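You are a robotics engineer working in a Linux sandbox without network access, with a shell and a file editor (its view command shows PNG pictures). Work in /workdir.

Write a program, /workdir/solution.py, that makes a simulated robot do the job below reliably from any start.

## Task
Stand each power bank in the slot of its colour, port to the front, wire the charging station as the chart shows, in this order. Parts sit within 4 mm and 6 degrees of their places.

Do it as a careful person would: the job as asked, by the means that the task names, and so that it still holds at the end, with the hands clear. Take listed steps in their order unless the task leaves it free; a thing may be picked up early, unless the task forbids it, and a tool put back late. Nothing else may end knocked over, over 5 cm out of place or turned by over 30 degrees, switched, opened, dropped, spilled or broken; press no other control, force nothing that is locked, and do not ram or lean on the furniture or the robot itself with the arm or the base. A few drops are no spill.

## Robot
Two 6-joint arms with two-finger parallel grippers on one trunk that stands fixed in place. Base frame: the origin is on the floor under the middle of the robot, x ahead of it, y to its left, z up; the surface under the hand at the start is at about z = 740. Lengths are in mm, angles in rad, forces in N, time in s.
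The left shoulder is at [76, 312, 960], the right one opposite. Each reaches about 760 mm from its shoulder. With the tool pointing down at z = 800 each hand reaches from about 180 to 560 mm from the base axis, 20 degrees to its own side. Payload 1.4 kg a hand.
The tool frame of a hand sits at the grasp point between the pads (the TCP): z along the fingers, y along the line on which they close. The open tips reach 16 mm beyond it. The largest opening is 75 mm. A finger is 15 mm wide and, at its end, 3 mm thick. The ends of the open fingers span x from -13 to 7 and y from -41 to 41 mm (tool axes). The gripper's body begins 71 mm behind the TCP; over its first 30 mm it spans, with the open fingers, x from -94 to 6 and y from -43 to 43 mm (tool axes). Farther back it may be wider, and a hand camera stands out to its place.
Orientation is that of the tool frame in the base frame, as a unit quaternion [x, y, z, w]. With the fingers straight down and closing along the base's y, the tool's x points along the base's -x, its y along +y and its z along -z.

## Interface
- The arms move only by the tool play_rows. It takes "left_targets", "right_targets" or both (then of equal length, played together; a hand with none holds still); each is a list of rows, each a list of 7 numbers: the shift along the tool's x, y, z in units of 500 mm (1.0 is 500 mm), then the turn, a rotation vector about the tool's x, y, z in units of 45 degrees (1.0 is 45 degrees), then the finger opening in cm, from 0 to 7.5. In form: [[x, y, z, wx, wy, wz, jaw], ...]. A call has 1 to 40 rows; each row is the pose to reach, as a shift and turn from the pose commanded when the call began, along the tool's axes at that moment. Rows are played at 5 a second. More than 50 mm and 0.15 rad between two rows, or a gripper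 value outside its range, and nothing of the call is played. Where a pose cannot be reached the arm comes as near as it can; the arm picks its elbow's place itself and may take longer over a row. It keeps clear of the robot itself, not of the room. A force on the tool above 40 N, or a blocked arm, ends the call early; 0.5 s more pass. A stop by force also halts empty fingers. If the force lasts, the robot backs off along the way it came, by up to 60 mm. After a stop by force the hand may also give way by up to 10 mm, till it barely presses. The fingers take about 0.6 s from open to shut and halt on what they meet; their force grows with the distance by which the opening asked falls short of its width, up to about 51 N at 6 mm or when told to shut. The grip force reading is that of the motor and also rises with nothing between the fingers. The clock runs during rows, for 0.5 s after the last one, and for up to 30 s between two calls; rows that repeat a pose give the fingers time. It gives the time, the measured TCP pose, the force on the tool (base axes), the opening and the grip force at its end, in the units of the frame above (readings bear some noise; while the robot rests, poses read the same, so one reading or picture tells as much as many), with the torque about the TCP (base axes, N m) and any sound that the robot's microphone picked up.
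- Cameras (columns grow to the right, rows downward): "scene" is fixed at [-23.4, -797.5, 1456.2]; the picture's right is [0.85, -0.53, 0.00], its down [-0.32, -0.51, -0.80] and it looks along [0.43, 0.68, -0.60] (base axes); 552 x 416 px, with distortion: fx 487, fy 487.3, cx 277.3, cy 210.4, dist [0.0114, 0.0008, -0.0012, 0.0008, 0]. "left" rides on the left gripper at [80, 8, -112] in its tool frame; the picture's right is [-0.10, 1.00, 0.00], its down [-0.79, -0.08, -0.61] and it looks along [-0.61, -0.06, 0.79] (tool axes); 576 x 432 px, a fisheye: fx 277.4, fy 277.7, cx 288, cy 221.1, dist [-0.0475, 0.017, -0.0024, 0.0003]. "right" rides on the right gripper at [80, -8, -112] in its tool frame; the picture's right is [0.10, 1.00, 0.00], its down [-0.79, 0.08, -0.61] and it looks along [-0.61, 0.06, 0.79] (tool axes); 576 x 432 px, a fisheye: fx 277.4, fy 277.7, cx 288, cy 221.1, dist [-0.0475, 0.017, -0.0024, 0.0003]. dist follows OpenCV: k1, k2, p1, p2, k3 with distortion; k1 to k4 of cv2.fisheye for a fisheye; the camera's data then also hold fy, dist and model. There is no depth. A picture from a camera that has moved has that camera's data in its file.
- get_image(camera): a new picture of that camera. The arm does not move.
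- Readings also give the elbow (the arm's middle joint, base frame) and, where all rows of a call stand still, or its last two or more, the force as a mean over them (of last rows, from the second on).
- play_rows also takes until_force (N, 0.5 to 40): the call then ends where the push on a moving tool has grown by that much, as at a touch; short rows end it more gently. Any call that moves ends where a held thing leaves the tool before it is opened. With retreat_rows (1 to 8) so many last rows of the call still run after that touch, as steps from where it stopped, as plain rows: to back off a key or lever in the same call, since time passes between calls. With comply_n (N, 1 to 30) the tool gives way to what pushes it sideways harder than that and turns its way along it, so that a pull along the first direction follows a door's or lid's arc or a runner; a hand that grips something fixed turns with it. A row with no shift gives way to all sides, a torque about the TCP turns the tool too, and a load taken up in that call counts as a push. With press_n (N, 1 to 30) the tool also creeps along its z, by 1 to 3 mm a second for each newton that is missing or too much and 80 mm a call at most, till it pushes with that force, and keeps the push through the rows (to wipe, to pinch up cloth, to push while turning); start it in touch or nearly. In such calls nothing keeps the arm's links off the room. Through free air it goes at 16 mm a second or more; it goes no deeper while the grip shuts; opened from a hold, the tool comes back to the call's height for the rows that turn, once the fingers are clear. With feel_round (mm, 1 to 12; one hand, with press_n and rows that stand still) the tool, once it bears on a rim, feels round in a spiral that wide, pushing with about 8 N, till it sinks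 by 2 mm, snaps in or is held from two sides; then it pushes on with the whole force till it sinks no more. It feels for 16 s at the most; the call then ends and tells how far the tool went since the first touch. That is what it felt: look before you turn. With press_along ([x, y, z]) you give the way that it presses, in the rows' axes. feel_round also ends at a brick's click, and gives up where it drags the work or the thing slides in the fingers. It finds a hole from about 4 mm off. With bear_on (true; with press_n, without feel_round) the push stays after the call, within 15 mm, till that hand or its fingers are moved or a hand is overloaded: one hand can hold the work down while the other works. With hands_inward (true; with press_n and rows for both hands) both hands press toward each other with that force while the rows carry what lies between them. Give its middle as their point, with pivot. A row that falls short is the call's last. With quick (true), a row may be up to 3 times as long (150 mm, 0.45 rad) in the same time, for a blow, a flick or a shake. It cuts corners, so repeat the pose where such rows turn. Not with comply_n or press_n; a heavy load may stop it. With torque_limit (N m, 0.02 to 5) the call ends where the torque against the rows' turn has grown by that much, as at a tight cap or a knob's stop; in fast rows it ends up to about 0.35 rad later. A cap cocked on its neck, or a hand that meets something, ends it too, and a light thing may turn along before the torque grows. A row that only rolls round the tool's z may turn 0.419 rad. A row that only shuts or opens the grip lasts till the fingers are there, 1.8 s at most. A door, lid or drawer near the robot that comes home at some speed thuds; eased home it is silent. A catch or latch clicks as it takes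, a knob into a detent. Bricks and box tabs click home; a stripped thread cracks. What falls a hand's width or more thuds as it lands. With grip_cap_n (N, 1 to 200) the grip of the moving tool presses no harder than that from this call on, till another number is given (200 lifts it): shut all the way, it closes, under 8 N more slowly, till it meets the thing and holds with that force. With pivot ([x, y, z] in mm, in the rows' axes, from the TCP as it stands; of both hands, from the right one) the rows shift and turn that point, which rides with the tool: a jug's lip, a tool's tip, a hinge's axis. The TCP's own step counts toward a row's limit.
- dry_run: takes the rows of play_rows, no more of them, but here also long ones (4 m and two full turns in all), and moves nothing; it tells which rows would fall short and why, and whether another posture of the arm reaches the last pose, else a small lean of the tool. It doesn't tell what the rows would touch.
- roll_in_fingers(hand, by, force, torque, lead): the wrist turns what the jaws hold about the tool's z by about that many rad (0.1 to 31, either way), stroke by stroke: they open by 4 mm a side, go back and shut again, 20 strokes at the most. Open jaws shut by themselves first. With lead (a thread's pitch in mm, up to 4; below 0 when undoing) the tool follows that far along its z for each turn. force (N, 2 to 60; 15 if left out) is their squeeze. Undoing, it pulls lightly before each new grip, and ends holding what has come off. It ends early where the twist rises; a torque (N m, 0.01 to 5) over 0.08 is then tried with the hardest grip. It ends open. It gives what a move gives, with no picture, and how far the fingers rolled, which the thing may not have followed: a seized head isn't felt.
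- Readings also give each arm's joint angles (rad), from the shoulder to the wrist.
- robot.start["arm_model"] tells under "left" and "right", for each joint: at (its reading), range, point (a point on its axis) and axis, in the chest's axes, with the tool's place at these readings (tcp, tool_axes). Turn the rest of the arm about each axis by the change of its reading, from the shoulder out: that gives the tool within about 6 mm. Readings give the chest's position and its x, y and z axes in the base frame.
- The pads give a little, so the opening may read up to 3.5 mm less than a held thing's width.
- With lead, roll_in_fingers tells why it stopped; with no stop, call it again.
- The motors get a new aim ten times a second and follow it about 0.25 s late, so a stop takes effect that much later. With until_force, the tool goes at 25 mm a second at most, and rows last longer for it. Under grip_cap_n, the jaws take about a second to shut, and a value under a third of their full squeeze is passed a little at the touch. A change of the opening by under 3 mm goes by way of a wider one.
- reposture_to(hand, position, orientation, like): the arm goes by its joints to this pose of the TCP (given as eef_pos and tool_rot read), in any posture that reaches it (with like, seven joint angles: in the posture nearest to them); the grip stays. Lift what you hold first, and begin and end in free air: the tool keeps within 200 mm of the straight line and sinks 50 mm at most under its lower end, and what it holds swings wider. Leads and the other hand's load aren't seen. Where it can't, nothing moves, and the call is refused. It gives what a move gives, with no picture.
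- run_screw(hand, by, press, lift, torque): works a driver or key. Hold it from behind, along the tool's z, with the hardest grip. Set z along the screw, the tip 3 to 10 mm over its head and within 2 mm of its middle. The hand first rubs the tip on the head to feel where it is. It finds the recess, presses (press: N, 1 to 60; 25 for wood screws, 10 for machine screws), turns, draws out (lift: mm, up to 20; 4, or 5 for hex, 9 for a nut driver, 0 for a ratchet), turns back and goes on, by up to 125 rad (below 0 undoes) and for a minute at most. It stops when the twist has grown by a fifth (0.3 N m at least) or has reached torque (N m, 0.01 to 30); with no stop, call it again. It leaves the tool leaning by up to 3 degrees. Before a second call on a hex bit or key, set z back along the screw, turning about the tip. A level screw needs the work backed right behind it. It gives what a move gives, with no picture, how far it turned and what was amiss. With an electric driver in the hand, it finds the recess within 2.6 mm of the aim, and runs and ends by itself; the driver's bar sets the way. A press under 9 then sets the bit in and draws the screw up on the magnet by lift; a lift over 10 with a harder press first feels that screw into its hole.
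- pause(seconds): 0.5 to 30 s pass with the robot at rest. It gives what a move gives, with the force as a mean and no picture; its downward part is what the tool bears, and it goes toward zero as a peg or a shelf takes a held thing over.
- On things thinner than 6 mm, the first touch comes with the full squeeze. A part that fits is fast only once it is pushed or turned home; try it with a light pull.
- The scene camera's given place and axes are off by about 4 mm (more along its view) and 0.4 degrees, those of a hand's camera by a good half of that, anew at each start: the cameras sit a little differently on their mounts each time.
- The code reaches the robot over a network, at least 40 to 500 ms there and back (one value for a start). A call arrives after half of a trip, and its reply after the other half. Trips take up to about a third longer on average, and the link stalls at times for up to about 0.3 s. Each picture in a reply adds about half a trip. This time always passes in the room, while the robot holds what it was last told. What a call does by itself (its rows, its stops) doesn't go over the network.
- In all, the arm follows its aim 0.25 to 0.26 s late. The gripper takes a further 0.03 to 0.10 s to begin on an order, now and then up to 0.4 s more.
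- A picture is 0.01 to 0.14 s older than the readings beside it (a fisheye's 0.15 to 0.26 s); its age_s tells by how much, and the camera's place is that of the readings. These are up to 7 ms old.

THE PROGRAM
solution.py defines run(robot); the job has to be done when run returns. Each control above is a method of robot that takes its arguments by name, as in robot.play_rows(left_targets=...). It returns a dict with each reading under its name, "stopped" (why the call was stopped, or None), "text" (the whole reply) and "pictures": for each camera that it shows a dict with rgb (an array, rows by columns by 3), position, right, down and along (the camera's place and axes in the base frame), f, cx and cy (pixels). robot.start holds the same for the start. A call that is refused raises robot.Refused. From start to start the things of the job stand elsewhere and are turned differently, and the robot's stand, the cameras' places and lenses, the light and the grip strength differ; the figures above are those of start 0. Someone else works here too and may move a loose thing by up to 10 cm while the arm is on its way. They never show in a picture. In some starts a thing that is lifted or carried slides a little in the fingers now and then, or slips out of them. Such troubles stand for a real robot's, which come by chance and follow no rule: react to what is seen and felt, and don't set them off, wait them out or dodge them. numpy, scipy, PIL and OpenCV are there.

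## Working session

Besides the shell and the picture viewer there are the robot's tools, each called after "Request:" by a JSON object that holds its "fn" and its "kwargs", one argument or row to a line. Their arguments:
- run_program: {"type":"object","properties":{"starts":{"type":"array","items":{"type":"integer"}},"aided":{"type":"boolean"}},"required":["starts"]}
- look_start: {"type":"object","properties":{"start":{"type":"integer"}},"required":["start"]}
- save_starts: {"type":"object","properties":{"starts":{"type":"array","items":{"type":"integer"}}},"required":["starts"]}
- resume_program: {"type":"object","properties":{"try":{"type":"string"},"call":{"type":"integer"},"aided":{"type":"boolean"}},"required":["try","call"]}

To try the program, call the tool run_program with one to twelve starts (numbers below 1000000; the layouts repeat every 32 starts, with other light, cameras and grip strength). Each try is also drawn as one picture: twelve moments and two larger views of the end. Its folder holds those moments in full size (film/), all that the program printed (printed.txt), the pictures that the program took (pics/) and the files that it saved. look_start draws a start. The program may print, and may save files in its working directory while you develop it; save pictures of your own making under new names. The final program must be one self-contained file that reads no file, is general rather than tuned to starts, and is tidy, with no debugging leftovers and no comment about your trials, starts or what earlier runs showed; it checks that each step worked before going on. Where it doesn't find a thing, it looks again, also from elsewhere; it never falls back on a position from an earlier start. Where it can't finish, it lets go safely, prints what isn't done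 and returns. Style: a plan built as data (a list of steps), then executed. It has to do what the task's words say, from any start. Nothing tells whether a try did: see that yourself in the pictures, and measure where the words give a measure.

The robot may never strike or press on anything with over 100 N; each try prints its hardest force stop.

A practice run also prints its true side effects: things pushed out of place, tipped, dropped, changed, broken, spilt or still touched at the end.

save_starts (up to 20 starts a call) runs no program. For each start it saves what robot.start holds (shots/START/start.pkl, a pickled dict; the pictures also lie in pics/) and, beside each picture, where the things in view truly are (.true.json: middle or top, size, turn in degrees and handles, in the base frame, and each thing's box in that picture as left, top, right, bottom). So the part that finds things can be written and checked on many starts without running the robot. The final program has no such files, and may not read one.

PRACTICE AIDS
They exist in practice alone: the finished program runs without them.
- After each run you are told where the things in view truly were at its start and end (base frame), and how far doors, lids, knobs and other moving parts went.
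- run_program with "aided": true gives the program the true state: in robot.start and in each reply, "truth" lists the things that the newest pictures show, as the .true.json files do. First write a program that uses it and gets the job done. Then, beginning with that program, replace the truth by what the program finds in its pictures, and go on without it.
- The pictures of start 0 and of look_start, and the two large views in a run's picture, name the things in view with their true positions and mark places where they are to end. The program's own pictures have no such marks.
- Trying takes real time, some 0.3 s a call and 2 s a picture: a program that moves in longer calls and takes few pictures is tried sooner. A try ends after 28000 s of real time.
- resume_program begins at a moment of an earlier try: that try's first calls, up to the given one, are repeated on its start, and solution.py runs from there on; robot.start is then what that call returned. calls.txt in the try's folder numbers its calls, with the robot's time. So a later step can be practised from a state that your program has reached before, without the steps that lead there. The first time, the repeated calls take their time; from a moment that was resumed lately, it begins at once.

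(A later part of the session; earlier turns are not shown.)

```bash
cd /workdir && cat src/00_head.py src/10_geom.py src/40_things.py src/50_arm.py
```

```text
"""Stand three power banks in their slots, then wire the charging station."""
import contextlib
import copy
import functools
import itertools
import re
from dataclasses import dataclass, field

import cv2
import numpy as np
from scipy import ndimage
from scipy.spatial.transform import Rotation


# ---------------------------------------------------------------- geometry

DEG = np.pi / 180
TABLE = 740.0
UP = np.array([0.0, 0.0, 1.0])
FINGERS_DOWN = np.diag([-1.0, 1.0, -1.0])


def rx(a):
    c, s = np.cos(a), np.sin(a)
    return np.array([[1, 0, 0], [0, c, -s], [0, s, c]])


def ry(a):
    c, s = np.cos(a), np.sin(a)
    return np.array([[c, 0, s], [0, 1, 0], [-s, 0, c]])


def rz(a):
    c, s = np.cos(a), np.sin(a)
    return np.array([[c, -s, 0], [s, c, 0], [0, 0, 1]])


def pose(place=(0, 0, 0), axes=None):
    """A 4 x 4 rigid transform."""
    T = np.eye(4)
    T[:3, 3] = place
    if axes is not None:
        T[:3, :3] = axes
    return T


def shifted(T, step):
    return pose(step) @ T


def lifted(T, height):
    return shifted(T, height * UP)


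def inv(T):
    return pose(-T[:3, :3].T @ T[:3, 3], T[:3, :3].T)


def apply(T, points):
    return np.asarray(points, float) @ T[:3, :3].T + T[:3, 3]


def nudge(step):
    """The transform for a step of six numbers: a shift and a rotation vector."""
    return pose(step[:3], cv2.Rodrigues(np.array(step[3:], float))[0])


def offset(A, B):
    """The step, in A's axes, that takes A to B."""
    D = inv(A) @ B
    return np.r_[D[:3, 3], Rotation.from_matrix(D[:3, :3]).as_rotvec()]


def adjoint(T):
    """Carries small steps from the frame T to the frame that T is given in."""
    A = np.zeros((6, 6))
    A[:3, :3] = A[3:, 3:] = T[:3, :3]
    A[:3, 3:] = np.cross(T[:3, 3], T[:3, :3].T).T
    return A


def spread(shift, degrees):
    """A covariance from standard deviations in mm and in degrees."""
    return np.diag(np.r_[np.broadcast_to(shift, 3), np.broadcast_to(degrees, 3) * DEG] ** 2.0)


def apart(A, B):
    return np.linalg.norm(A[:3, 3] - B[:3, 3])


def heading(T):
    return np.arctan2(T[1, 0], T[0, 0])


def wrap(angle):
    return (angle + np.pi) % (2 * np.pi) - np.pi


def unit(v):
    return v / (np.linalg.norm(v, axis=-1, keepdims=True) + 1e-12)


def grid(*axes):
    """All combinations of the given values, one to a row."""
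    return np.stack(np.meshgrid(*axes, indexing="ij"), -1).reshape(-1, len(axes)).astype(float)


def tool_axes(yaw, lean):
    """Fingers down, then leant forward by `lean`, then turned about the vertical."""
    return rz(yaw) @ ry(-lean) @ FINGERS_DOWN


# ---------------------------------------------------------------- the things of the job

PORT_HEIGHT = 32.0
HUB_PORTS = {"hub 1": ("red", 76), "hub 2": ("green", 38), "hub 3": ("blue", 0),
             "hub DOCK": ("yellow", -38), "hub IN": ("dark", -76)}
OTHER_PORTS = {"dock": -165, "supply": -262}
SLOTS = {"red": 248, "green": 200, "blue": 152}
SLOT_FLOOR = 6.2
BANK = np.array([100.0, 22.0, 56.0])
BANK_PORT = np.array([-50.0, 0.0, 0.0])
IN_SLOT = np.array([50.7, 0.0, SLOT_FLOOR + 28])        # the middle of a bank that is pushed back
ON_EDGE, ON_END = [rx(0), rx(np.pi)], [ry(np.pi / 2), ry(-np.pi / 2)]      # the ways that a bank can rest
FLAT = [rx(np.pi / 2), rx(-np.pi / 2)]
PLUGS = {"large": ((26, 16, 9), (8, 12, 4.5)),          # housing and tip: length, width, height
         "small": ((26, 13, 9), (6, 8.3, 2.6)),
         "round": ((26, 11, 11), (9, 5.5, 5.5))}
LEAD_SPAN = 245.0               # how far a plug trails behind the other when that is drawn along


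@functools.cache
def station_shape(*banks):
    """The station, with banks (ink, y) in their slots.

    The origin is on the table under the hub's middle port; x points into the hub.
    """
    shape = Shape(6).box((0, 85), (-100, 100), (0, 65), "pale", 5, 0.3)
    for ink, y in HUB_PORTS.values():
        mouth = (6.8, 6.8) if ink == "dark" else (14, 6.2)
        shape.mark((0, y, 51.5), 30, 13.3, ink, pitch=3)
        shape.mark((0, y, PORT_HEIGHT), *mouth, "dark", ink == "dark", pitch=2)
    y = OTHER_PORTS["dock"]
    shape.box((0, 85), (y - 45, y + 45), (0, 65), "pale", 5, 0.3)
    shape.mark((0, y, 51.5), 30, 13.2, "yellow", pitch=3)
    shape.mark((0, y, PORT_HEIGHT), 10.3, 4.2, "dark", pitch=2)
    shape.box((25, 62), (y - 38, y + 38), (65, 82), "pale", weight=0)
    y = OTHER_PORTS["supply"]
    shape.box((0, 105), (y - 30, y + 30), (0, 65), "dark", 5, 0.5, 5)
    shape.box((105, 168), (y - 16, y + 18), (0, 12), "dark", weight=0)
    shape.box((-11.2, 106), (125.5, 274.5), (0, SLOT_FLOOR), "dark", 0, 0.3)
    shape.box((101.3, 106), (125.5, 274.5), (0, 34), "dark", weight=0)
    for ink, y in SLOTS.items():
        for side in (-1, 1):
            shape.box((-0.8, 101.3), (y + side * 12.6, y + side * 15.9), (SLOT_FLOOR, 28.8), ink, 0, 0.4)
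        shape.box((-7, -0.8), (y - 15.9, y + 15.9), (SLOT_FLOOR, 15), ink, 0, 0.7, 3)
    fixed = len(shape.boxes)
    for ink, y in banks:
        shape.box(*np.outer(BANK, [-0.5, 0.5]) + np.c_[IN_SLOT + (0, y, 0)], ink, 3, 0.3)
    shape.samples = shape.samples[(shape.samples[:, 15] < fixed) | (shape.samples[:, 2] > 38)]
    return shape


def bank_shape(ink):
    """The origin is the bank's middle; the port looks along -x."""
    return Shape(4).box(*np.outer(BANK, [-0.5, 0.5]), ink, 3)


def slotted_bank_shape(ink):
    """The part of a bank that shows above the walls of a slot."""
    shape = bank_shape(ink)
    shape.samples = shape.samples[shape.samples[:, 2] > 10]
    return shape


@functools.cache
def plug_shape(kind, ink):
    """The origin is the housing's middle; the tip points along x."""
    housing, tip = PLUGS[kind]
    half = housing[0] / 2
    shape = Shape(1.6).box(*np.outer(housing, [-0.5, 0.5]), ink, 2)
    shape.box((half - 1.5, half + tip[0]), *np.outer(tip[1:], [-0.5, 0.5]), "pale",
              2.6 if kind == "round" else 0.4, 0.3)
    shape.box((-half - 10, -half + 3), (-3, 3), (-3, 3), ink, 2.7, 0.4)
    return shape.box((-half - 25, -half - 8), (-2, 2), (-2, 2), ink, weight=0)


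@functools.cache
def plug_ends(kind, ink, held):
    """The edges of a plug that show in the fingers (shoulders and front) or in a port (shoulders and flanks)."""
    housing = np.array(PLUGS[kind][0])
    x, y, z = housing / 2 - 2
    shape = Shape(0.8 if held else 2).box(*np.outer(housing, [-0.5, 0.5]), ink, weight=0)
    for side, up in grid([-1, 1], [-1, 1]):
        shape.edge((-x, side * 3.4, up * z), (-x, side * (y + 0.7), up * z), (-1, 0, 0), (0, 0, up), 2, ink,
                   pitch=(y - 2.7) / 4)
        if held:
            shape.edge((x, 0, up * z), (x, side * 3, up * z), (1, 0, 0), (0, 0, up), 2, ink)
        else:
            shape.edge((-x, side * y, up * z), (-3, side * y, up * z), (0, side, 0), (0, 0, up), 2, ink)
    return shape


STATION = station_shape()
CHART_LEAN = pose(axes=ry(28 * DEG))
CHART_BOARD = np.array([[(-2, -210, 0), (6, 210, 318)]], float)
CHART_FOOT = np.array([[(0, -210, 0), (175, 210, 3)]], float)
CHART_LINES = {"red": (171, 56, 107), "green": (139, 31, 85), "blue": (107, 5, 63),     # a drawn lead's two
               "yellow": (-20, -106, 109), "dark": (-46, -172, 72)}                     # ends, and its lowest point
GAPS = np.array([[(0, -292, 0), (105, 290, 12)]], float)
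RACK = np.array([[(-7, 136, 0), (106, 264, 29)]], float)
WALL = np.array([[(-600, 630, -100), (900, 900, 900)]], float)
TABLE_TOP = np.array([[-225.0, -610], [470, 610]])


@dataclass(eq=False)
class Thing:
    """A bank or a plug, and where it was last seen."""
    kind: str
    ink: str
    pose: np.ndarray = None
    range: float = np.inf       # from how far it was seen
    placed: bool = False
    port: str = None            # of a plug: where it belongs
    port_seen: bool = False     # of a bank: whether it is known which end has the port
    tries: list = field(default_factory=list)           # the places where a hand went for it
    silhouettes: list = field(default_factory=list)     # of a bank that lies oddly: what the latest views show

    def __post_init__(self):
        self.is_bank = self.kind == "bank"
        self.size = BANK if self.is_bank else np.array(PLUGS[self.kind][0], float)
        self.shape = bank_shape(self.ink) if self.is_bank else plug_shape(self.kind, self.ink)

    def __str__(self):
        colour = "black" if self.ink == "dark" else self.ink
        return f"{colour} bank" if self.is_bank else f"{colour} {self.kind} plug"


# ---------------------------------------------------------------- the hand's own shape

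FINGER = np.array([(16, -5.3, 2.7), (1.9, -17.9, 5.2), (-11, -26.2, 7.5), (-36, -42, 17.9),
                   (-50, -51, 25), (-64, -60, 28)])      # sections: z, front edge's x, thickness
FINGER_BACK = 6.0
FINGERTIP = np.array([0.0, 0.0, 16.0])
EYE = np.array([80.0, 0.0, -112.0])
WIDE_OPEN = 75.0


def finger_shape(opening):
    """The outline that the two fingers show to the hand's camera."""
    shape = Shape(3).box((0, 1), (0, 1), (-201, -200), "dark", weight=0)
    for side in (-1, 1):
        y = side * (opening + 1) / 2
        corner = [(FINGER_BACK, y, FINGER[0, 0])]
        inner = corner + [(x, y, z) for z, x, _ in FINGER[:3]]
        outer = corner + [(FINGER_BACK, y + side * thick, z) for z, _, thick in FINGER[:4]]
        shape.rim(inner, (0, -side, 0), (-1, 0, 1), "dark").rim(outer, (1, 0, 0), (0, side, 1), "dark")
    return shape


def hand_parts(opening):
    """The corners of convex pieces that together make up what the camera sees of the hand."""
    parts = [grid([FINGER_BACK, -94], np.linspace(-66, 66, 7), [-64, -90]),
             grid([-10, -80], [-36, 0, 36], [-90, -170])]
    for side in (-1, 1):
        for sections in zip(FINGER, FINGER[1:]):
            parts.append(np.array([(x, side * ((opening + 1) / 2 + t), z) for z, front, thick in sections
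                                   for x in (FINGER_BACK, front) for t in (0, thick)]))
    return parts


def hand_balls(opening):
    """Balls (x, y, z, radius) that fill the hand, for keeping it clear of things."""
    balls = [np.c_[grid(np.linspace(-86, -2, 5), np.linspace(-58, 58, 6), [-72, -95]), np.full(60, 9)],
             [(-44, 0, z, 38) for z in (-120, -160, -200, -240)],
             [(x, 0, EYE[2] - 8, 14) for x in (10, 35, 58)], [(*(EYE + [4, 0, -6]), 27)]]
    for z in (16, 11, 6, 0, -8, -16, -26, -38, -50, -62):
        front, thick = (np.interp(-z, -FINGER[:, 0], FINGER[:, i]) for i in (1, 2))
        xs = np.linspace(front, FINGER_BACK, 3 + int(-front / 15))
        ys = np.outer([-1, 1], (opening + 1) / 2 + np.array([0, thick])).ravel()
        balls.append(grid(xs, ys, [z], [0]))
    return np.concatenate(balls)


# ---------------------------------------------------------------- the arms

SHOULDERS = {"left": np.array([60.0, 300, 960]), "right": np.array([60.0, -300, 960])}
UPPER_ARM, FOREARM, WRIST, HAND = 264.0, np.array([245.0, 0, 60]), 74.0, np.array([44, 0, 166.3])
FOREARM_LENGTH, FOREARM_BEND = np.linalg.norm(FOREARM), np.arctan2(FOREARM[2], FOREARM[0])
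LOWEST = np.array([-100, -70, 24, -83, -83, -113]) * DEG
HIGHEST = np.array([100, 100, 165, 83, 83, 113]) * DEG
STIFFNESS = np.array([80, 80, 80, 10, 10, 10]) * 1000.0             # N mm a radian
FRICTION = np.array([0.43, 0.5, 0.66, 1.08, 1.05, 0.83]) * DEG      # how far a joint trails its aim
LOAD_FRICTION = np.array([0, 0.13, 0.08, 0.3, 0, 0]) * DEG / 1000   # and how much more for a N mm of load
DROOP = np.array([0, 0.03, 0.03, 0.07, 0, 0]) * DEG / 1000          # how far its motor gives way to that load
BANK_WEIGHT = 1.9
WIND_UP = np.array([1.0, 1.5, 1.5, 2.0, 2.0, 2.0]) * DEG            # travel that surely breaks it loose
FLEX = np.array([0.3, 0.07, 0.04, 0.04, 0.12, 0.08])                # a link trails its motor by this part
SAG = np.array([0, 0.06, 0.17, 0, 0, 0]) * DEG / 1000               # a link sags this much for a N mm
LEVERS = np.array([450, 450, 380, 260, 180, 50])                    # from each joint to the fingertips


def chain(hand, q):
    """For six joint angles: a point on each axis, the axes, and the tool's pose."""
    turn = rz(q[0])
    shoulder = SHOULDERS[hand] + 20 * turn[:, 0]
    elbow = shoulder + turn @ ry(q[1]) @ (UPPER_ARM * UP)
    wrist = elbow + turn @ ry(q[1] + q[2] - np.pi / 2) @ FOREARM
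    pitched = turn @ ry(q[1] + q[2] + q[3] - np.pi)
    swung = pitched @ rx(q[4])
    swivel = wrist - WRIST * pitched[:, 2]
    axes = swung @ rz(q[5]) @ FINGERS_DOWN
    return (np.array([SHOULDERS[hand], shoulder, elbow, wrist, swivel, swivel]),
            np.array([UP, turn[:, 1], turn[:, 1], turn[:, 1], pitched[:, 0], swung[:, 2]]),
            pose(swivel + axes @ HAND, axes))


def bend(out, up):
    """Shoulder and elbow angles that put the wrist so far out and up, or None."""
    cosine = (out ** 2 + up ** 2 - UPPER_ARM ** 2 - FOREARM_LENGTH ** 2) / (2 * UPPER_ARM * FOREARM_LENGTH)
    if abs(cosine) > 1:
        return None
    elbow = np.arccos(cosine)
    inner = np.arctan2(FOREARM_LENGTH * np.sin(elbow), UPPER_ARM + FOREARM_LENGTH * cosine)
    return np.arctan2(out, up) - inner, elbow + FOREARM_BEND


def joints_of(hand, T):
    """The six joint angles for a pose of the tool, or None."""
    swivel = T[:3, 3] - T[:3, :3] @ HAND - SHOULDERS[hand]
    turn = np.arctan2(swivel[1], swivel[0])
    M = rz(-turn) @ T[:3, :3] @ FINGERS_DOWN
    pitch = np.arctan2(M[0, 2], M[2, 2])
    angles = bend(np.hypot(*swivel[:2]) - 20 + WRIST * np.sin(pitch), swivel[2] + WRIST * np.cos(pitch))
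    if angles is None:
        return None
    return np.array([turn, *angles, pitch + np.pi - sum(angles),
                     np.arcsin(np.clip(-M[1, 2], -1, 1)), np.arctan2(M[1, 0], M[1, 1])])


def twists(hand, q):
    """How the tool moves for a small turn of each joint: one step in the base frame to a column."""
    points, axes, _ = chain(hand, q)
    return np.c_[np.cross(points, axes), axes].T


def loads(hand, q):
    """The torques that the arm's weight puts on its joints."""
    points, axes, tool = chain(hand, q)
    weights = np.array([14, 10, 4.4, 9.8])
    middles = np.r_[(points[1:4] + points[2:5]) / 2, [apply(tool, [-40, 0, -110])]]
    torques = np.zeros(6)
    for j in (1, 2, 3):
        torques[j] = weights[j - 1:] @ (middles[j - 1:] - points[j]) @ [axes[j, 1], -axes[j, 0], 0]
    return torques


class Trouble(Exception):
    """A step went wrong; it may be tried again."""


class Link:
    """The robot, with its latest readings and the sounds that it has heard."""

    def __init__(self, robot):
        self.robot, self.reply, self.sounds, self.arms = robot, robot.start, set(), []

    def call(self, control, **arguments):
        try:
            reply = getattr(self.robot, control)(**arguments)
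        except self.robot.Refused as refusal:
            raise Trouble(f"{control} was refused: {refusal}") from refusal
        self.sounds |= set(re.findall("[a-z]+", str(reply.get("heard"))))
        if control != "get_image":
            self.reply = reply
        return reply

    def heard(self, sound):
        """Tells if this sound has come since it was last asked for."""
        came = sound in self.sounds
        self.sounds.discard(sound)
        return came


class Bearings:
    """A Kalman filter for where the station stands and how far each arm's readings are off.

    Its state: the station's x, y, z and heading; then, for each arm, six joint offsets and a step
    from the reckoned tool frame to the real one.
    """
    FIRST = {"left": 4, "right": 16}

    def __init__(self):
        arm = np.r_[np.full(6, 2.0 * DEG), np.full(3, 1.0), np.full(3, 0.6 * DEG)]
        self.state = np.r_[np.zeros(2), TABLE, np.zeros(25)]
        self.covariance = np.diag(np.r_[30, 30, 1.0, 5 * DEG, arm, arm] ** 2)

    @property
    def station(self):
        return pose(self.state[:3], rz(self.state[3]))

    def joint_offsets(self, hand):
        return self.state[self.FIRST[hand]:][:6]

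    def hand_offset(self, hand):
        return nudge(self.state[self.FIRST[hand]:][6:12])

    def loosen(self, hand, travel):
        """The offsets change a little as the joints travel."""
        joints = self.FIRST[hand] + np.arange(6)
        self.covariance[joints, joints] += (0.04 * DEG) ** 2 + (0.15 * DEG) ** 2 * min(travel, 1.5)

    def slope(self, arm):
        """How the station, as this arm's camera sees it, moves with the state."""
        H, first = np.zeros((6, len(self.state))), self.FIRST[arm.hand]
        back = adjoint(inv(self.station))
        H[:3, :3], H[5, 3] = self.station[:3, :3].T, 1
        H[:, first:first + 6] = -back @ twists(arm.hand, arm.bent(arm.joints))
        H[:, first + 6:first + 12] = -back @ adjoint(arm.tool)
        return H

    def doubt(self, arm):
        H = self.slope(arm)
        return H @ self.covariance @ H.T

    def correct(self, arm, fit):
        """Takes in a fit of the station to a picture of this arm's camera."""
        noise = np.linalg.inv(0.5 * fit.information + np.linalg.inv(spread(40, 10))) + spread(0.1, 0.03)
        before = self.state.copy()
        for _ in range(3):
            H = self.slope(arm)
            miss = offset(inv(arm.camera) @ self.station, fit.pose) + H @ (self.state - before)
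            gain = self.covariance @ H.T @ np.linalg.inv(H @ self.covariance @ H.T + noise)
            self.state = before + gain @ miss
        self.covariance = self.covariance - gain @ H @ self.covariance
        self.covariance = (self.covariance + self.covariance.T) / 2


class Arm:
    """Drives one arm by its joints, with their friction and their offsets made up for."""

    def __init__(self, link, hand, bearings):
        self.link, self.hand, self.bearings = link, hand, bearings
        link.arms.append(self)
        self.aim = self.motors
        self.jaw = min(self.opening, WIDE_OPEN)
        self.learnt = np.zeros((2, 6))                  # more of a lead for each joint, going down and up
        self.mount = None                               # the camera in the tool's frame
        self.held = None                                # the thing in the fingers
        self.hold = None                                # and its pose in the tool's frame

    # ---- what the readings tell

    def reading(self, name):
        return self.link.reply[f"{self.hand}_{name}"]

    @property
    def read_pose(self):
        axes = Rotation.from_quat(self.reading("tool_rot")).as_matrix()
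        return pose(self.reading("eef_pos"), axes)

    @property
    def opening(self):
        return self.reading("opening")

    @property
    def motors(self):
        """The joint readings, refined by that of the tool's place, which has more digits."""
        read, side = self.reading("joint angles"), 1 if self.hand == "right" else -1
        q = np.array([side * read[0], read[1], read[3], read[4], side * (np.pi / 2 - read[5]), -side * read[6]])
        points, axes, tool = chain(self.hand, q)
        J = np.cross(axes, tool[:3, 3] - points).T
        miss = self.reading("eef_pos") - tool[:3, 3]
        return q + J.T @ np.linalg.solve(J @ J.T + 100.0 ** 2 * np.eye(3), miss)

    @property
    def joints(self):
        motors = self.motors
        return motors - FLEX * (self.aim - motors)

    def bent(self, q):
        return q + self.bearings.joint_offsets(self.hand) + SAG * loads(self.hand, q)

    def tool_at(self, q):
        return chain(self.hand, self.bent(q))[2] @ self.bearings.hand_offset(self.hand)

    @property
    def tool(self):
        return self.tool_at(self.joints)

    @property
    def camera(self):
        return self.tool @ self.mount

    def joints_for(self, T, spare=0.0):
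        """The joint angles that bring the real tool to T, or None if it is out of reach."""
        q = joints_of(self.hand, T @ inv(self.bearings.hand_offset(self.hand)))
        if q is None:
            return None
        q = q - self.bearings.joint_offsets(self.hand)
        if (q < LOWEST + spare).any() or (q > HIGHEST - spare).any():
            return None
        return q - SAG * loads(self.hand, q)

    # ---- motion

    def take_aim(self, q):
        """Sets the commanded pose afresh, to that of these joint angles."""
        T, side = chain(self.hand, q)[2], 1 if self.hand == "right" else -1
        like = [side * q[0], q[1], 0, q[2], q[3], np.pi / 2 - side * q[4], -side * q[5]]
        try:
            self.link.call("reposture_to", hand=self.hand, position=T[:3, 3].tolist(),
                           orientation=Rotation.from_matrix(T[:3, :3]).as_quat().tolist(),
                           like=[float(a) for a in like])
            self.aim = np.array(q)
        except Trouble:
            self.aim = self.motors

    def play(self, aims, rest=0, jaw=None):
        """Commands these joint angles, one set to a row, and then rests for so many rows."""
        self.jaw = self.jaw if jaw is None else min(jaw, WIDE_OPEN)
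        steps, before = [], self.aim
        for aim in aims:
            step = offset(chain(self.hand, before)[2], chain(self.hand, aim)[2])
            count = int(max(np.linalg.norm(step[:3]) / 42, np.linalg.norm(step[3:]) / 0.13)) + 1
            steps.extend(np.linspace(before, aim, count + 1)[1:])
            before = aim
        steps += [before] * rest
        start = self.joints
        for first in range(0, len(steps), 40):
            origin, batch = chain(self.hand, self.aim)[2], steps[first:first + 40]
            rows = [(offset(origin, chain(self.hand, q)[2]) / np.repeat([500, np.pi / 4], 3)).tolist()
                    + [float(self.jaw) / 10] for q in batch]
            reply = self.link.call("play_rows", **{self.hand + "_targets": rows})
            self.aim = batch[-1]
            if reply["stopped"] or "short by" in reply["text"]:
                for arm in self.link.arms:              # a stop resets the commanded poses of both
                    arm.take_aim(arm.motors)
                raise Trouble(reply["stopped"] or f"the {self.hand} arm fell short")
        self.bearings.loosen(self.hand, np.abs(self.joints - start).max())

    def strain(self, q, force, point):
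        """How far the aims must lead the joints at these angles, for a point in the tool's frame to press so."""
        points, axes, tool = chain(self.hand, self.bent(q))
        return np.cross(axes, apply(tool, point) - points) @ force / STIFFNESS

    def lead(self, q, steps):
        """How far the aims must lead the joints at these angles, for them to move the way of `steps`."""
        load = loads(self.hand, q)
        friction = FRICTION + LOAD_FRICTION * np.abs(load)
        lead = np.where(steps > 0, self.learnt[1] + friction, self.learnt[0] - friction) - DROOP * load
        if self.held is not None and self.held.is_bank:
            lead += self.strain(q, BANK_WEIGHT * UP, self.hold[:3, 3])
        return lead

    def aims_along(self, path):
        """Aims that take the joints through these angles: each joint is led by as much as it trails."""
        before, lead, aims = self.joints, self.aim - self.joints, []
        for q in path:
            lead = np.where(np.abs(q - before) * LEVERS > 0.1, self.lead(q, q - before), lead)
            aims.append(q + lead)
            before = q
        return aims

    def follow(self, path, rest=2, jaw=None, free=True):
        """Takes the joints through these angles. In free air it learns how far they trail."""
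        steps = np.diff([self.joints, *path], axis=0)[-5:]
        self.play(self.aims_along(path), rest, jaw)
        surprise = self.aim - self.joints - self.lead(self.joints, steps[-1])
        steady = (steps * steps[-1] > 0).all(0) & (np.abs(steps.sum(0)) > WIND_UP) & (np.abs(surprise) < 0.8 * DEG)
        if free and rest:
            self.learnt[(steps[-1] > 0).astype(int), range(6)] += 0.25 * surprise * steady

    def reach(self, T):
        q = self.joints_for(T)
        if q is None:
            raise Trouble(f"out of the {self.hand} arm's reach")
        return q

    def line_to(self, goal, step):
        """The joint angles along a straight line to this pose, as far as it is within reach."""
        start = self.tool
        whole = offset(start, goal)
        count = int(max(np.linalg.norm(whole[:3]), 250 * np.linalg.norm(whole[3:])) / step) + 1
        path = [self.joints_for(start @ nudge(whole * (i + 1) / count)) for i in range(count)]
        return [q for q in path if q is not None] or [self.joints]

    def slide(self, goal, step=10.0, **options):
        self.follow(self.line_to(goal, step), **options)

    def stroke(self, goal, way, run_up, beyond):
        """Backs off, then passes through `goal` along `way` in one stroke, with all joints sliding."""
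        there = self.reach(goal)
        travel = there - self.reach(shifted(goal, -run_up * way))
        extra = np.where(travel > 0, 1, -1) * np.maximum(WIND_UP - np.abs(travel), 0)
        start, back = there - travel - extra, []
        left = run_up - (goal[:3, 3] - self.tool[:3, 3]) @ way
        if left > 8:
            back = self.line_to(shifted(self.tool, -0.6 * left * way), 0.4 * left)
        lead = self.lead(there, travel)
        parts = np.linspace(0, 1 + beyond / run_up, int((run_up + beyond) / 4) + 2)[1:]
        self.play(self.aims_along(back + [start, start]) +
                  [there + lead - (1 - part) * travel - max(0, 1 - part / 0.6) * extra for part in parts], 2)

    def shove(self, force, point):
        """A short push with this force, after which the arm goes slack."""
        push = self.joints + self.strain(self.joints, force, apply(inv(self.tool), point))
        with contextlib.suppress(Trouble):              # a hard push may count as a blocked arm
            self.play([push, push, self.joints], 2)

    def rub(self, goal, force):
        """Slides to a pose while the fingertips press down with this force."""
        extra = self.strain(self.joints, -force * UP, FINGERTIP)
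        self.play([aim + extra for aim in self.aims_along(self.line_to(goal, 7))], 1)

    def grip(self, jaw, rest=0):
        self.play([self.aim], rest, jaw)
```

```bash
cd /workdir && cat src/70_ways.py src/80_job.py
```

```text
# ---------------------------------------------------------------- keeping clear, and ways to grip

ROBOT_BODY = np.array([[(-200, -430, 500), (163, 430, 915)], [(-60, 230, 900), (125, 370, 1080)],
                       [(-60, -370, 900), (125, -230, 1080)]], float)
HALF_TURN = pose(axes=rz(np.pi))
NOSE = 55
REGRIP = 6.0                    # what a grip costs more if the thing must be set down again


class Room:
    """Boxes that the hand keeps clear of: a list of (pose, boxes in that frame)."""

    def __init__(self, groups):
        self.groups = []
        for T, boxes in groups:
            self.add(T, boxes)

    def add(self, T, boxes):
        self.groups.append((inv(T), boxes.mean(1), (boxes[:, 1] - boxes[:, 0]) / 2))

    def clearance(self, T, balls):
        points, least = apply(T, balls[:, :3]), np.inf
        for into, middles, halves in self.groups:
            beyond = np.abs(apply(into, points)[:, None] - middles) - halves
            distance = np.linalg.norm(np.maximum(beyond, 0), axis=2) + np.minimum(beyond.max(2), 0)
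            least = min(least, (distance.min(1, initial=np.inf) - balls[:, 3]).min())
        return least


def over_table(T, balls):
    return (apply(T, balls[:, :3])[:, 2] - balls[:, 3]).min() - TABLE


def thing_balls(thing, T=np.eye(4)):
    """Points on a thing, in the frame that its pose T is given in."""
    points = np.concatenate([grid(*[np.linspace(a, b, 2 + int((b - a) / 15)) for a, b in box.T])
                             for box in thing.shape.boxes[:2]])
    return np.c_[apply(T, points), np.zeros(len(points))]


def bearing(arm, point):
    return np.arctan2(*(point - SHOULDERS[arm.hand])[1::-1])


def leant(arm, T, most=60):
    """Joint angles for the tool at T, leant outward about its fingertips as far as that needs; or None."""
    tip = apply(T, FINGERTIP)
    out = rz(bearing(arm, tip))
    for lean in range(0, most + 1, 10):
        axes = out @ ry(-lean * DEG) @ out.T @ T[:3, :3]
        q = arm.joints_for(pose(tip - axes @ FINGERTIP, axes))
        if q is not None:
            return q
    return None


def raised(arm, q, height):
    """A posture with the fingers so much higher, leant outward and drawn in as far as that needs."""
    T, out = lifted(arm.tool_at(q), height), rz(q[0])
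    for lean, inward in sorted(grid(np.arange(0, 61, 10), np.arange(-40, 201, 20)),
                               key=lambda pair: pair[0] + abs(pair[1])):
        found = arm.joints_for(pose(T[:3, 3] - inward * out[:, 0], out @ ry(-lean * DEG) @ out.T @ T[:3, :3]))
        if found is not None:
            return found
    return q


def swing(postures, step=40):
    """Joint angles from one posture to the next, gentle at the end."""
    path = []
    for a, b in zip(postures, postures[1:]):
        count = int(max(np.linalg.norm((b - a) * LEVERS), 330 * np.abs(b - a).max()) / step) + 1
        path.extend(np.linspace(a, b, count + 1)[1:])
    before = path[-2] if len(path) > 1 else postures[0]
    return path[:-1] + [before + (path[-1] - before) * part for part in (0.6, 0.9, 1.0)]


def viewpoint(target, yaw, lean, distance):
    """A pose of the tool from which its camera has a free view of the target."""
    axes = tool_axes(yaw, lean)
    return pose(target - axes @ (EYE + distance * np.array([-0.3, 0, 0.954])), axes)


def upright(thing, T=None):
    """A frame on the thing with z as near to up as may be and y across it, and its size in that frame."""
    T = thing.pose if T is None else T
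    turn = max(ON_EDGE + FLAT + ON_END * thing.is_bank,
               key=lambda one: T[2, :3] @ one[:, 2] * (1 if thing.is_bank else 1 + 0.6 * abs(one[2, 2])))
    return T @ pose(axes=turn), thing.size @ np.abs(turn).round()


def slant(frame):
    """By how many degrees a frame is rolled about its x, in steps of ten."""
    return round(np.arctan2(frame[2, 1], frame[2, 2]) / DEG, -1)


def has_fallen(thing, T=None):
    T = thing.pose if T is None else T
    return thing.is_bank and T is not None and T[2, 2] < np.abs(T[2, :2]).max()


def merit(axes):
    """How near a bank that is turned so has come to standing: 2 upright, 1 on its end, else 0."""
    return 2 * (axes[2, 2] > 0.7) + (abs(axes[2, 0]) > 0.7)


def best_stance(thing, hold):
    """The best way to turn a held thing for setting it down, with the hand still above it.

    A bank that lay flat or upside down comes to stand on its end, and from there upright. A plug that is held
    by its broad sides is stood on its nose and tilted, one way and then the other: the arch of its cable then
    falls over and lays it flat.
    """
    stances = ON_EDGE * int(abs(hold[1, 1]) > 0.7)
    if thing.is_bank:
        stances = sorted(stances + ON_END + FLAT, key=merit, reverse=True)
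    else:
        stances += [rx((-1) ** len(thing.tries) * 50 * DEG) @ ry(NOSE * DEG) @ edge for edge in FLAT]
    return min(stances, key=lambda stance: max(stance[2] @ hold[2, :3], -0.54 if thing.is_bank else -0.4))


def levelled(thing, T, eye=None):
    """A pose made level if it nearly is; and moved along the line of sight from `eye` to rest on the table."""
    frame, size = upright(thing, T)
    above, place = frame[2, 3] - TABLE - size[2] / 2, frame[:3, 3]
    if frame[2, 2] < np.cos((9 if above < 4 else 5) * DEG):
        return T
    if eye is not None and above < 4:
        place = place - (place - eye) * above / (place - eye)[2]
    return pose(place, rz(heading(frame))) @ inv(frame) @ T


def squared(hold):
    """How a thing lies in the hand once the pads have shut on it, if it lay at `hold` before."""
    k = 1 + np.abs(hold[1, 1:3]).argmax()
    turn = Rotation.align_vectors([[0, np.sign(hold[1, k]), 0]], [hold[:3, k]])[0].as_matrix()
    return pose(hold[:3, 3] * [1, 0, 1], turn @ hold[:3, :3])


def excess(thing, hold, opening):
    """How much wider the shut fingers stand than they should on a thing that lies in them so."""
    return opening + 1 - np.abs(hold[1, :3]) @ thing.size


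def gripped(thing, hold, opening):
    """How a thing that lay at `hold` is held at this opening: a flat plug may also be held by two corners."""
    holds = [squared(hold)]
    if thing.kind in ("large", "small"):
        broad = min(holds[0], holds[0] @ pose(axes=FLAT[0]), key=lambda one: abs(one[1, 2]))
        holds = [broad @ pose(axes=rx(roll * DEG)) for roll in (0, 35, -35, 90, -90)]
    return min(holds, key=lambda one: abs(excess(thing, one, opening)) + np.linalg.norm(offset(one, hold)[3:]) / 4)


@dataclass
class Grip:
    """A way to take a thing: the tool's pose in the thing's upright frame, and the opening beforehand."""
    tool: np.ndarray
    opening: float
    spare: float                # room between each open finger and the thing
    cost: float


def fingers_on(point, axes, opening):
    """The tool's pose with the fingertips' middle over a point and their lowest corner level with it."""
    corners = grid([FINGER[0, 1], FINGER_BACK], [-opening / 2 - 3, opening / 2 + 3], [0]) @ axes.T
    return pose(point - corners[:, 2].min() * UP - axes @ FINGERTIP, axes)


@functools.cache
def plug_grips(rolled, *size):
    """The grips on a plug that lies rolled by so many degrees; the hand rolls with it."""
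    grips, lying = [], rx(rolled * DEG)
    for back, skew, lean, roll, spare in grid([0, 1], [0, -15, 15, -30, 30], [33, 28, 40, 20, 0, -20, -35, 45],
                                              [0, -7, 7], [7, 4]):
        axes = rx((np.clip(rolled, -40, 40) + roll) * DEG) @ tool_axes((180 * back + skew) * DEG, lean * DEG)
        opening = (2 * spare + size[1] + 12 * abs(np.sin(skew * DEG))) / np.cos(skew * DEG)
        tool = fingers_on(np.array([-1.0, 0, -np.abs(lying[2]) @ size / 2]), axes, opening)
        tool = shifted(tool, [0, -apply(tool, FINGERTIP)[2] * axes[2, 1] / axes[1, 1], 0])
        cost = 1.5 * back + abs(skew) / 10 + abs(roll) / 4 + abs(lean - 33) / 20 \
            + abs(spare - (4 if abs(rolled) > 20 else 7)) / 2
        grips.append(Grip(pose(axes=lying.T) @ tool, opening, spare, cost))
    return sorted(grips, key=lambda grip: grip.cost)


@functools.cache
def bank_grips(fallen, *size):
    """A fallen bank is best gripped with a strong lean: it can then be given a quarter turn."""
    leans = {43: 0, 50: 0, 37: 1, -43: 1, 20: 1, 0: 1} if fallen else {15: 0, 0: 0.75, 30: 0.75, 42: 1.35, -15: 1.5}
    grips = []
    for back, lean, along, gap, skew, roll, shallow in grid([0, 1], list(leans), [0, -15, 15, -30, 30], [24, 16, 10],
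                                                            [0, -15, 15, -30, 30], [0, -10, 10, -20, 20],
                                                            [0, 6][:1 + (size[2] == BANK[1])]):
        axes = rx(roll * DEG) @ tool_axes((180 * back + skew) * DEG, lean * DEG)
        tip = np.array([along, 0.0, size[2] / 2 - max(18, 0.36 * size[2]) + shallow])
        opening = size[1] + gap + 0.5 * abs(skew) + 0.3 * abs(roll)
        cost = leans[lean] + (along / 15) ** 2 + (24 - gap) / 8 + abs(skew) / 3 + abs(roll) / 2 + shallow / 3
        if opening <= WIDE_OPEN and abs(along) < 0.4 * size[0]:
            grips.append(Grip(pose(tip - axes @ FINGERTIP, axes), opening, gap / 2, cost))
    return sorted(grips, key=lambda grip: grip.cost)


# ---------------------------------------------------------------- looking and moving about

PARKED = {"left": np.array([25, -12, 95, 72, 0, 0]) * DEG, "right": np.array([-25, -12, 95, 72, 0, 0]) * DEG}
FIRST_VIEWS = [(30, 40, -15, 25, 350), (20, 150, -60, 25, 330), (20, 260, 0, 10, 320)]   # x, y, yaw, lean, range
SEARCH_SPOTS = np.r_[grid([-120], [-480, -300, -120, 60, 240, 420]), grid([50, 230], [-480, 420]),
                     [(230, 250), (150, -330), (150, 0)]]
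LEVELS = [70, 100, 140, 190, 260, 330]      # heights at which the fingertips may travel
CELL = 4.0


class Workplace:
    """The two arms, the station, and what is known of the loose things."""

    def __init__(self, robot):
        self.link, self.bearings = Link(robot), Bearings()
        self.arms = {hand: Arm(self.link, hand, self.bearings) for hand in SHOULDERS}
        self.banks = {ink: Thing("bank", ink) for ink in SLOTS}
        self.leads = {ink: [Thing("large", ink), Thing("small", ink)] for ink in LEAST_INK}
        self.leads["dark"] = [Thing("round", "dark"), Thing("round", "dark")]
        self.cells = np.stack(np.meshgrid(*[np.arange(*span, CELL) for span in TABLE_TOP.T], [0], indexing="ij"),
                              -1)[:, :, 0]
        self.bare = np.zeros(self.cells.shape[:2], bool)        # where the table was last seen empty
        self.last_places = {}                                   # about where things are whose pose is lost
        self.station_known = self.surveyed = False
        self.chart = pose((200, 0, 0))                          # in the station's frame
        self.active = None

    @property
    def station(self):
        return self.bearings.station

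    def things(self):
        return list(self.banks.values()) + [plug for lead in self.leads.values() for plug in lead]

    def partner(self, plug):
        return next(other for other in self.leads[plug.ink] if other is not plug)

    def slot(self, bank):
        return self.station @ pose(IN_SLOT + (0, SLOTS[bank.ink], 0))

    def place_of(self, thing):
        return self.last_places.get(thing) if thing.pose is None else thing.pose[:3, 3]

    def lose(self, thing, place):
        """Notes that a thing now lies somewhere near this place."""
        thing.pose, thing.silhouettes, self.last_places[thing] = None, [], np.r_[place[:2], TABLE]

    def port_y(self, port):
        if port in HUB_PORTS:
            return HUB_PORTS[port][1]
        return OTHER_PORTS[port] if port in OTHER_PORTS else SLOTS[port.split()[0]]

    def mouth(self, port):
        """A frame in the mouth of a port, with x pointing into it."""
        if port.endswith("bank"):
            return self.banks[port.split()[0]].pose @ pose(BANK_PORT)
        return self.station @ pose((0, self.port_y(port), PORT_HEIGHT))

    def home(self, thing):
        return self.slot(thing) if thing.is_bank else self.mouth(thing.port) @ pose((-thing.size[0] / 2, 0, 0))

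    def local(self, point):
        return apply(inv(self.station), point)

    def standing(self, *ignored):
        """The things that stand in the way: banks, and plugs that are in their ports."""
        held = [arm.held for arm in self.arms.values()]
        return [thing for thing in self.things() if thing.pose is not None and (thing.is_bank or thing.placed)
                and thing not in ignored and thing not in held]

    def obstacles(self, *ignored):
        """What stands on the table, as (pose, boxes in that frame)."""
        chart = self.station @ self.chart
        return [(self.station, STATION.boxes), (chart @ CHART_LEAN, CHART_BOARD), (chart, CHART_FOOT)] \
            + [(thing.pose, thing.shape.boxes[:3]) for thing in self.standing(*ignored)]

    def room(self, *ignored):
        known = self.obstacles(*ignored) + [(self.station, np.r_[RACK, WALL])] if self.station_known else []
        return Room([(np.eye(4), ROBOT_BODY)] + known)

    def is_bare(self, points):
        cells = np.round((self.local(points)[:, :2] - TABLE_TOP[0]) / CELL).astype(int)
        return ((cells >= 0) & (cells < self.bare.shape)).all() and self.bare[cells[:, 0], cells[:, 1]].all()

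    # ---- moving

    def balls(self, arm, opening=None):
        opening = max(arm.jaw, arm.opening) if opening is None else opening
        if arm.held is None:
            return hand_balls(opening)
        return np.r_[hand_balls(arm.opening), thing_balls(arm.held, arm.hold)]

    def use(self, arm):
        """Gets the other arm out of the way."""
        if self.active not in (None, arm):
            self.move(self.active, PARKED[self.active.hand], rest=0)
        self.active = arm

    def move(self, arm, q, jaw=None, rest=3, height=0):
        """Takes the arm through free air to these joint angles, by the lowest clear way above `height`."""
        room, balls, start = self.room(), self.balls(arm, max(arm.jaw, jaw or 0)), arm.joints

        def gap(posture):
            T = arm.tool_at(posture)
            return min(room.clearance(T, balls), over_table(T, balls))

        def tip(posture):
            return apply(arm.tool_at(posture), FINGERTIP)

        def wanted(posture):
            return min(25, *[least + 0.35 * np.hypot(*(tip(posture) - place)[:2]) for place, least in ends])

        def climb(posture, level):
            rise = TABLE + level - tip(posture)[2]
            return [posture] + [raised(arm, posture, part) for part in np.arange(rise, 5, -90)[::-1]]

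        ends = [(tip(end), gap(end) - 3) for end in (start, q)]
        tethered = arm.held is not None and not arm.held.is_bank and self.partner(arm.held).placed
        ways = []
        for level in [height] + [level for level in LEVELS[:3 if tethered else None] if level > height]:
            path = swing(climb(start, level) + climb(q, level)[::-1])
            gaps = np.array([gap(posture) for posture in path])
            shortfall = max(0, ([wanted(posture) for posture in path] - gaps).max())
            if gaps.min() > min(6, ends[0][1], ends[1][1]) - 4:
                ways.append((shortfall ** 2 / 10 + level / 30, path))
            if ways and shortfall < 3:
                break
        if not ways:
            raise Trouble(f"no clear way for the {arm.hand} arm")
        arm.follow(min(ways, key=lambda way: way[0])[1], rest, jaw)
        if rest and apart(arm.tool, arm.tool_at(q)) > 30:
            arm.play([arm.joints])
            raise Trouble(f"the {arm.hand} arm was held up")

    def park(self):
        for arm in self.arms.values():
            try:
                self.move(arm, PARKED[arm.hand])
            except Trouble:
                arm.take_aim(PARKED[arm.hand])

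    def go(self, arm, T, **options):
        q = arm.reach(T)
        self.use(arm)
        self.move(arm, q, **options)

    # ---- looking

    def look(self, arm):
        """Takes a picture, and takes fresh bearings from the station if it shows."""
        picture = Picture(self.link.call("get_image", camera=arm.hand)["pictures"][arm.hand])
        if arm.mount is None:
            self.find_fingers(arm, picture)
        for part in hand_parts(arm.opening):
            picture.cover(apply(inv(arm.mount), part), 1)
        view = View(picture, arm.camera)
        if not self.station_known:
            station = spot_station(view)
            self.bearings.state[[0, 1, 3]] = *station[:2, 3], heading(station)
        if self.sight_station(arm, view):
            view.station = self.station
        view.camera = arm.camera
        points = apply(self.station, self.cells)
        pixels = view.pixels(points)
        seen = picture.shows(pixels) & (np.linalg.norm(points - view.camera[:3, 3], axis=-1) < 450)
        self.bare[seen] = picture.nearest(ndimage.binary_erosion(view.masks["bare"]), pixels[seen])
        return view

    def find_fingers(self, arm, picture):
        """Finds how the camera really sits on the hand."""
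        given, shape = inv(picture.camera) @ arm.read_pose, finger_shape(arm.opening)
        fit = fit_shape(picture, shape, best_swing(picture, shape, given, 12), spread(2.5, 0.3),
                        (6, 4, 3, 2, 2), given)
        if fit.share < 0.7:
            raise Trouble(f"the {arm.hand} fingers don't show well")
        arm.mount = inv(fit.pose)

    def sight_station(self, arm, view):
        """Fits the station and the banks in its slots to a view, and corrects the bearings by it."""
        banks = [bank for bank in self.banks.values() if bank.placed]
        shape = station_shape(*[(bank.ink, round(self.local(bank.pose[:3, 3])[1], 1)) for bank in banks])
        hidden = np.zeros(view.picture.clear.shape, bool)
        for thing in self.standing(*banks):
            hidden |= view.outline_of(thing.pose, thing.shape.boxes, 2)
        if arm.held is not None:
            hidden |= view.outline_of(arm.tool @ arm.hold, arm.held.shape.boxes, 2)
        picture, before = view.picture.without(hidden), self.station
        expected, doubt = inv(arm.camera) @ before, self.bearings.doubt(arm)
        unsure = np.sqrt(np.trace(doubt[:3, :3])) > 9
        for rough in (True,) if unsure else (False, True):
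            seen = best_swing(picture, shape, expected, 35 if unsure else 15, (-4, -2, 0, 2, 4)) \
                if rough else expected
            fit = fit_shape(picture, shape, seen, 9 * doubt + spread(2, 0.5),
                            (10, 8, 6, 4, 3, 2, 2) if unsure else (6, 4, 2, 2), expected)
            if fit.share > 0.55 and fit.found > (90 if unsure else 40):
                self.bearings.correct(arm, fit)
                self.station_known = True
                for thing in self.things():
                    if thing.pose is not None:
                        thing.pose = self.station @ inv(before) @ thing.pose
                return True
        return False

    def survey(self):
        """Shows both cameras the station from several sides, and notes the things that they see."""
        views = []
        for arm in self.arms.values():
            arm.take_aim(PARKED[arm.hand])
        for hand, side in (("right", -1), ("left", 1)):
            for x, y, yaw, lean, distance in FIRST_VIEWS:
                station = self.station if self.station_known else pose((480, 0, TABLE))
                try:
                    self.go(self.arms[hand], viewpoint(apply(station, (x, side * y, 0)), side * yaw * DEG,
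                                                       lean * DEG, distance), jaw=WIDE_OPEN)
                    views.append(self.look(self.arms[hand]))
                except Trouble:
                    continue
        views = [view for view in views if view.station is not None]
        if len(views) < 3 or any(arm.mount is None for arm in self.arms.values()):
            raise Trouble("the station wasn't found")
        for view in views:
            view.camera, view.station = self.station @ inv(view.station) @ view.camera, self.station
        self.chart = inv(self.station) @ spot_chart(views, self.station)
        for view in views:
            for things in [[bank] for bank in self.banks.values()] + list(self.leads.values()):
                self.spot(view, things, farthest=480)
        self.surveyed = True

    def look_from(self, poses, point, ignored=()):
        """Takes a picture from the first of these (arm, tool pose) that has a free view of the point."""
        room, balls, blocking = self.room(), hand_balls(WIDE_OPEN), self.room(*ignored)
        for arm, T in poses:
            ray = np.c_[np.linspace(point, apply(T, EYE), 16)[1:], np.zeros(15)]
            if arm.joints_for(T, 2 * DEG) is not None and over_table(T, balls) > 30 \
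                    and room.clearance(T, balls) > 20 and blocking.clearance(np.eye(4), ray) > 3:
                with contextlib.suppress(Trouble):
                    self.go(arm, T, jaw=WIDE_OPEN)
                    return self.look(arm)
        return None

    def look_at(self, point, distance=230, turn=0, ignored=(), steep=False):
        """Brings the nearer camera to where it sees this point well, and takes a picture."""
        ways = sorted(grid([0, 60, 120], [-5, 10, 25, 40][not steep:], [0, -30, 30, -60, 60]),
                      key=lambda way: way[0] / 3 + way[1] + abs(way[2] - turn))
        return self.look_from(
            ((arm, viewpoint(point, bearing(arm, point) / 2 + yaw * DEG, lean * DEG, distance + farther))
             for arm in self.nearest_arms(point) for farther, lean, yaw in ways), point, ignored)

    def look_for_port(self, bank):
        """Looks at one end of a bank, to tell which of them has the port."""
        ways = sorted(grid([0, 1], [0, -20, 20, -40, 40], [30, 40, 20], [210, 270]),
                      key=lambda way: abs(way[1]) + abs(way[2] - 30) + way[3] / 4)
        middle = bank.pose[:3, 3]
        for skipped in range(2):
            poses = [(arm, viewpoint(apply(bank.pose, BANK_PORT * (1 - 2 * back)),
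                                     heading(bank.pose) + (180 * back + yaw) * DEG, lean * DEG, distance))
                     for back, yaw, lean, distance in ways[24 * skipped:] for arm in self.nearest_arms(middle)]
            view = self.look_from(poses, middle, [bank])
            if view is None or not self.spot(view, [bank]) or bank.port_seen:
                return

    def nearest_arms(self, point):
        return sorted(self.arms.values(), key=lambda arm: np.linalg.norm(point - SHOULDERS[arm.hand])
                      - 90 * (arm is self.active))

    def hidden(self, view, wanted):
        """The part of a picture that the station, the chart or other things fill."""
        hidden = view.outline_of(self.station, GAPS if wanted[0].ink == "dark" else [], 2)
        if not wanted[0].is_bank:
            hidden |= view.off_table(self.station)
        for T, boxes in self.obstacles(*wanted):
            hidden |= view.outline_of(T, boxes, 8 if boxes is CHART_BOARD else 2)
        return hidden

    def fit_bank(self, view, bank, hidden):
        """The best fit of a bank: on the table, in its slot, or else, by the latest views, lying anyhow."""
        fits = [spot_bank(view, bank, hidden)]
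        if bank.pose is not None and apart(bank.pose, self.slot(bank)) < 25:
            fits.append(spot_slotted(view, bank, [bank.pose, self.slot(bank) @ pose((0, 0, 4), ry(5 * DEG))]))
        fits = sorted(filter(None, fits), key=lambda fit: -fit.share)
        if bank.tries and not (fits and fits[0].share > 0.88):
            alike = view.outline_of(self.station, STATION.boxes[STATION.box_inks == INKS.index(bank.ink)], 2) \
                | view.outline_of(self.station @ self.chart @ CHART_LEAN, CHART_BOARD, 8)
            silhouette = Silhouette(view, bank.ink, hidden, alike)
            if len(silhouette.rays) > 30:
                bank.silhouettes = bank.silhouettes[-2:] + [silhouette]
                fits.insert(0, spot_tumbled(bank.silhouettes, bank.shape, fits))
        return next(filter(None, fits), None)

    def spot(self, view, things, farthest=np.inf):
        """Looks for a bank, or for the loose plugs of a lead, in a view. Returns those that it saw.

        With `farthest`, only a sighting that is nearer than that and than the last one counts.
        """
        hidden = self.hidden(view, things)
        if things[0].is_bank:
            fit = self.fit_bank(view, things[0], hidden)
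            sightings = [] if fit is None else [("bank", fit)]
        else:
            sightings = spot_plugs(view, sorted({plug.kind for plug in things}), things[0].ink, hidden)
        seen = []
        for kind, fit in sightings:
            distance, place = apart(fit.pose, view.camera), apply(inv(self.station), fit.pose[:3, 3])
            alike = [thing for thing in things if thing.kind == kind and thing not in seen]
            if not alike or (np.abs(place[:2] - TABLE_TOP.mean(0)) > np.ptp(TABLE_TOP, axis=0) / 2 + 10).any():
                continue
            thing = min(alike, key=lambda one: 25 if one.pose is None else apart(one.pose, fit.pose))
            if distance < farthest and (farthest == np.inf or thing.pose is None or distance < thing.range):
                thing.pose = self.facing(view, thing, levelled(thing, fit.pose, view.camera[:3, 3]))
                thing.range = distance
                seen.append(thing)
        return seen

    def facing(self, view, thing, T):
        """Of the poses in which a bank has the same outline, the one that suits its port and its lettering."""
        if not thing.is_bank:
            return T

        def likeness(A, B):
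            return np.trace(A[:3, :3].T @ B[:3, :3])

        alike = [T @ turn @ pose(axes=roll) for turn in (np.eye(4), HALF_TURN) for roll in ON_EDGE]
        same = thing.pose is not None and apart(T, thing.pose) < 25 \
            and max(likeness(one, thing.pose) for one in alike) > 2.5
        T = max(alike, key=lambda one: likeness(one, thing.pose if same else self.station))
        thing.port_seen &= bool(same)
        if thing.tries and is_upside_down(view, T):
            T = T @ pose(axes=ON_EDGE[1])
        for one in (T, T @ HALF_TURN):
            port = spot_port(view, thing.ink, one)
            if port is not None and not 0.5 * PLAIN_PORT < port[0] < 1.5 * PLAIN_PORT:
                thing.port_seen = True
                return one if port[0] > PLAIN_PORT else one @ HALF_TURN
        return T

    def spot_at(self, place, things, distance, turn):
        view = self.look_at(place, distance, turn, things)
        return [] if view is None else self.spot(view, things)

    def find(self, wanted, turn=0):
        """Looks closely at a bank or at loose plugs of a lead; searches the table if they aren't there.

        Returns those of the wanted things that it saw.
        """
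        first = wanted[0]
        known = [self.place_of(thing) for thing in wanted if self.place_of(thing) is not None]
        if not first.is_bank and self.partner(first).placed:
            known.append(self.partner(first).pose[:3, 3] * [1, 1, 0] + TABLE * UP - 90 * self.station[:3, 0])
        spots = sorted(apply(self.station, np.c_[SEARCH_SPOTS, np.zeros(len(SEARCH_SPOTS))]),
                       key=lambda spot: np.linalg.norm(spot - (known + [self.station[:3, 3]])[0]))
        looks = [(place, 230 if first.pose is not None else 280, turn) for place in known[:1]]
        looks += [(place, 300, turn + 40) for place in known]
        for place, distance, yaw in looks + [(spot, 300, yaw) for yaw in (turn, -50) for spot in spots]:
            seen = self.spot_at(place, wanted, distance, yaw)
            if seen and all(one.range > 330 or has_fallen(one) or len(one.silhouettes) == 1 for one in seen):
                seen = self.spot_at(min(seen, key=wanted.index).pose[:3, 3], wanted, 230, yaw - 45) or seen
            if seen:
                return seen
        raise Trouble(f"the {first} wasn't found")
```

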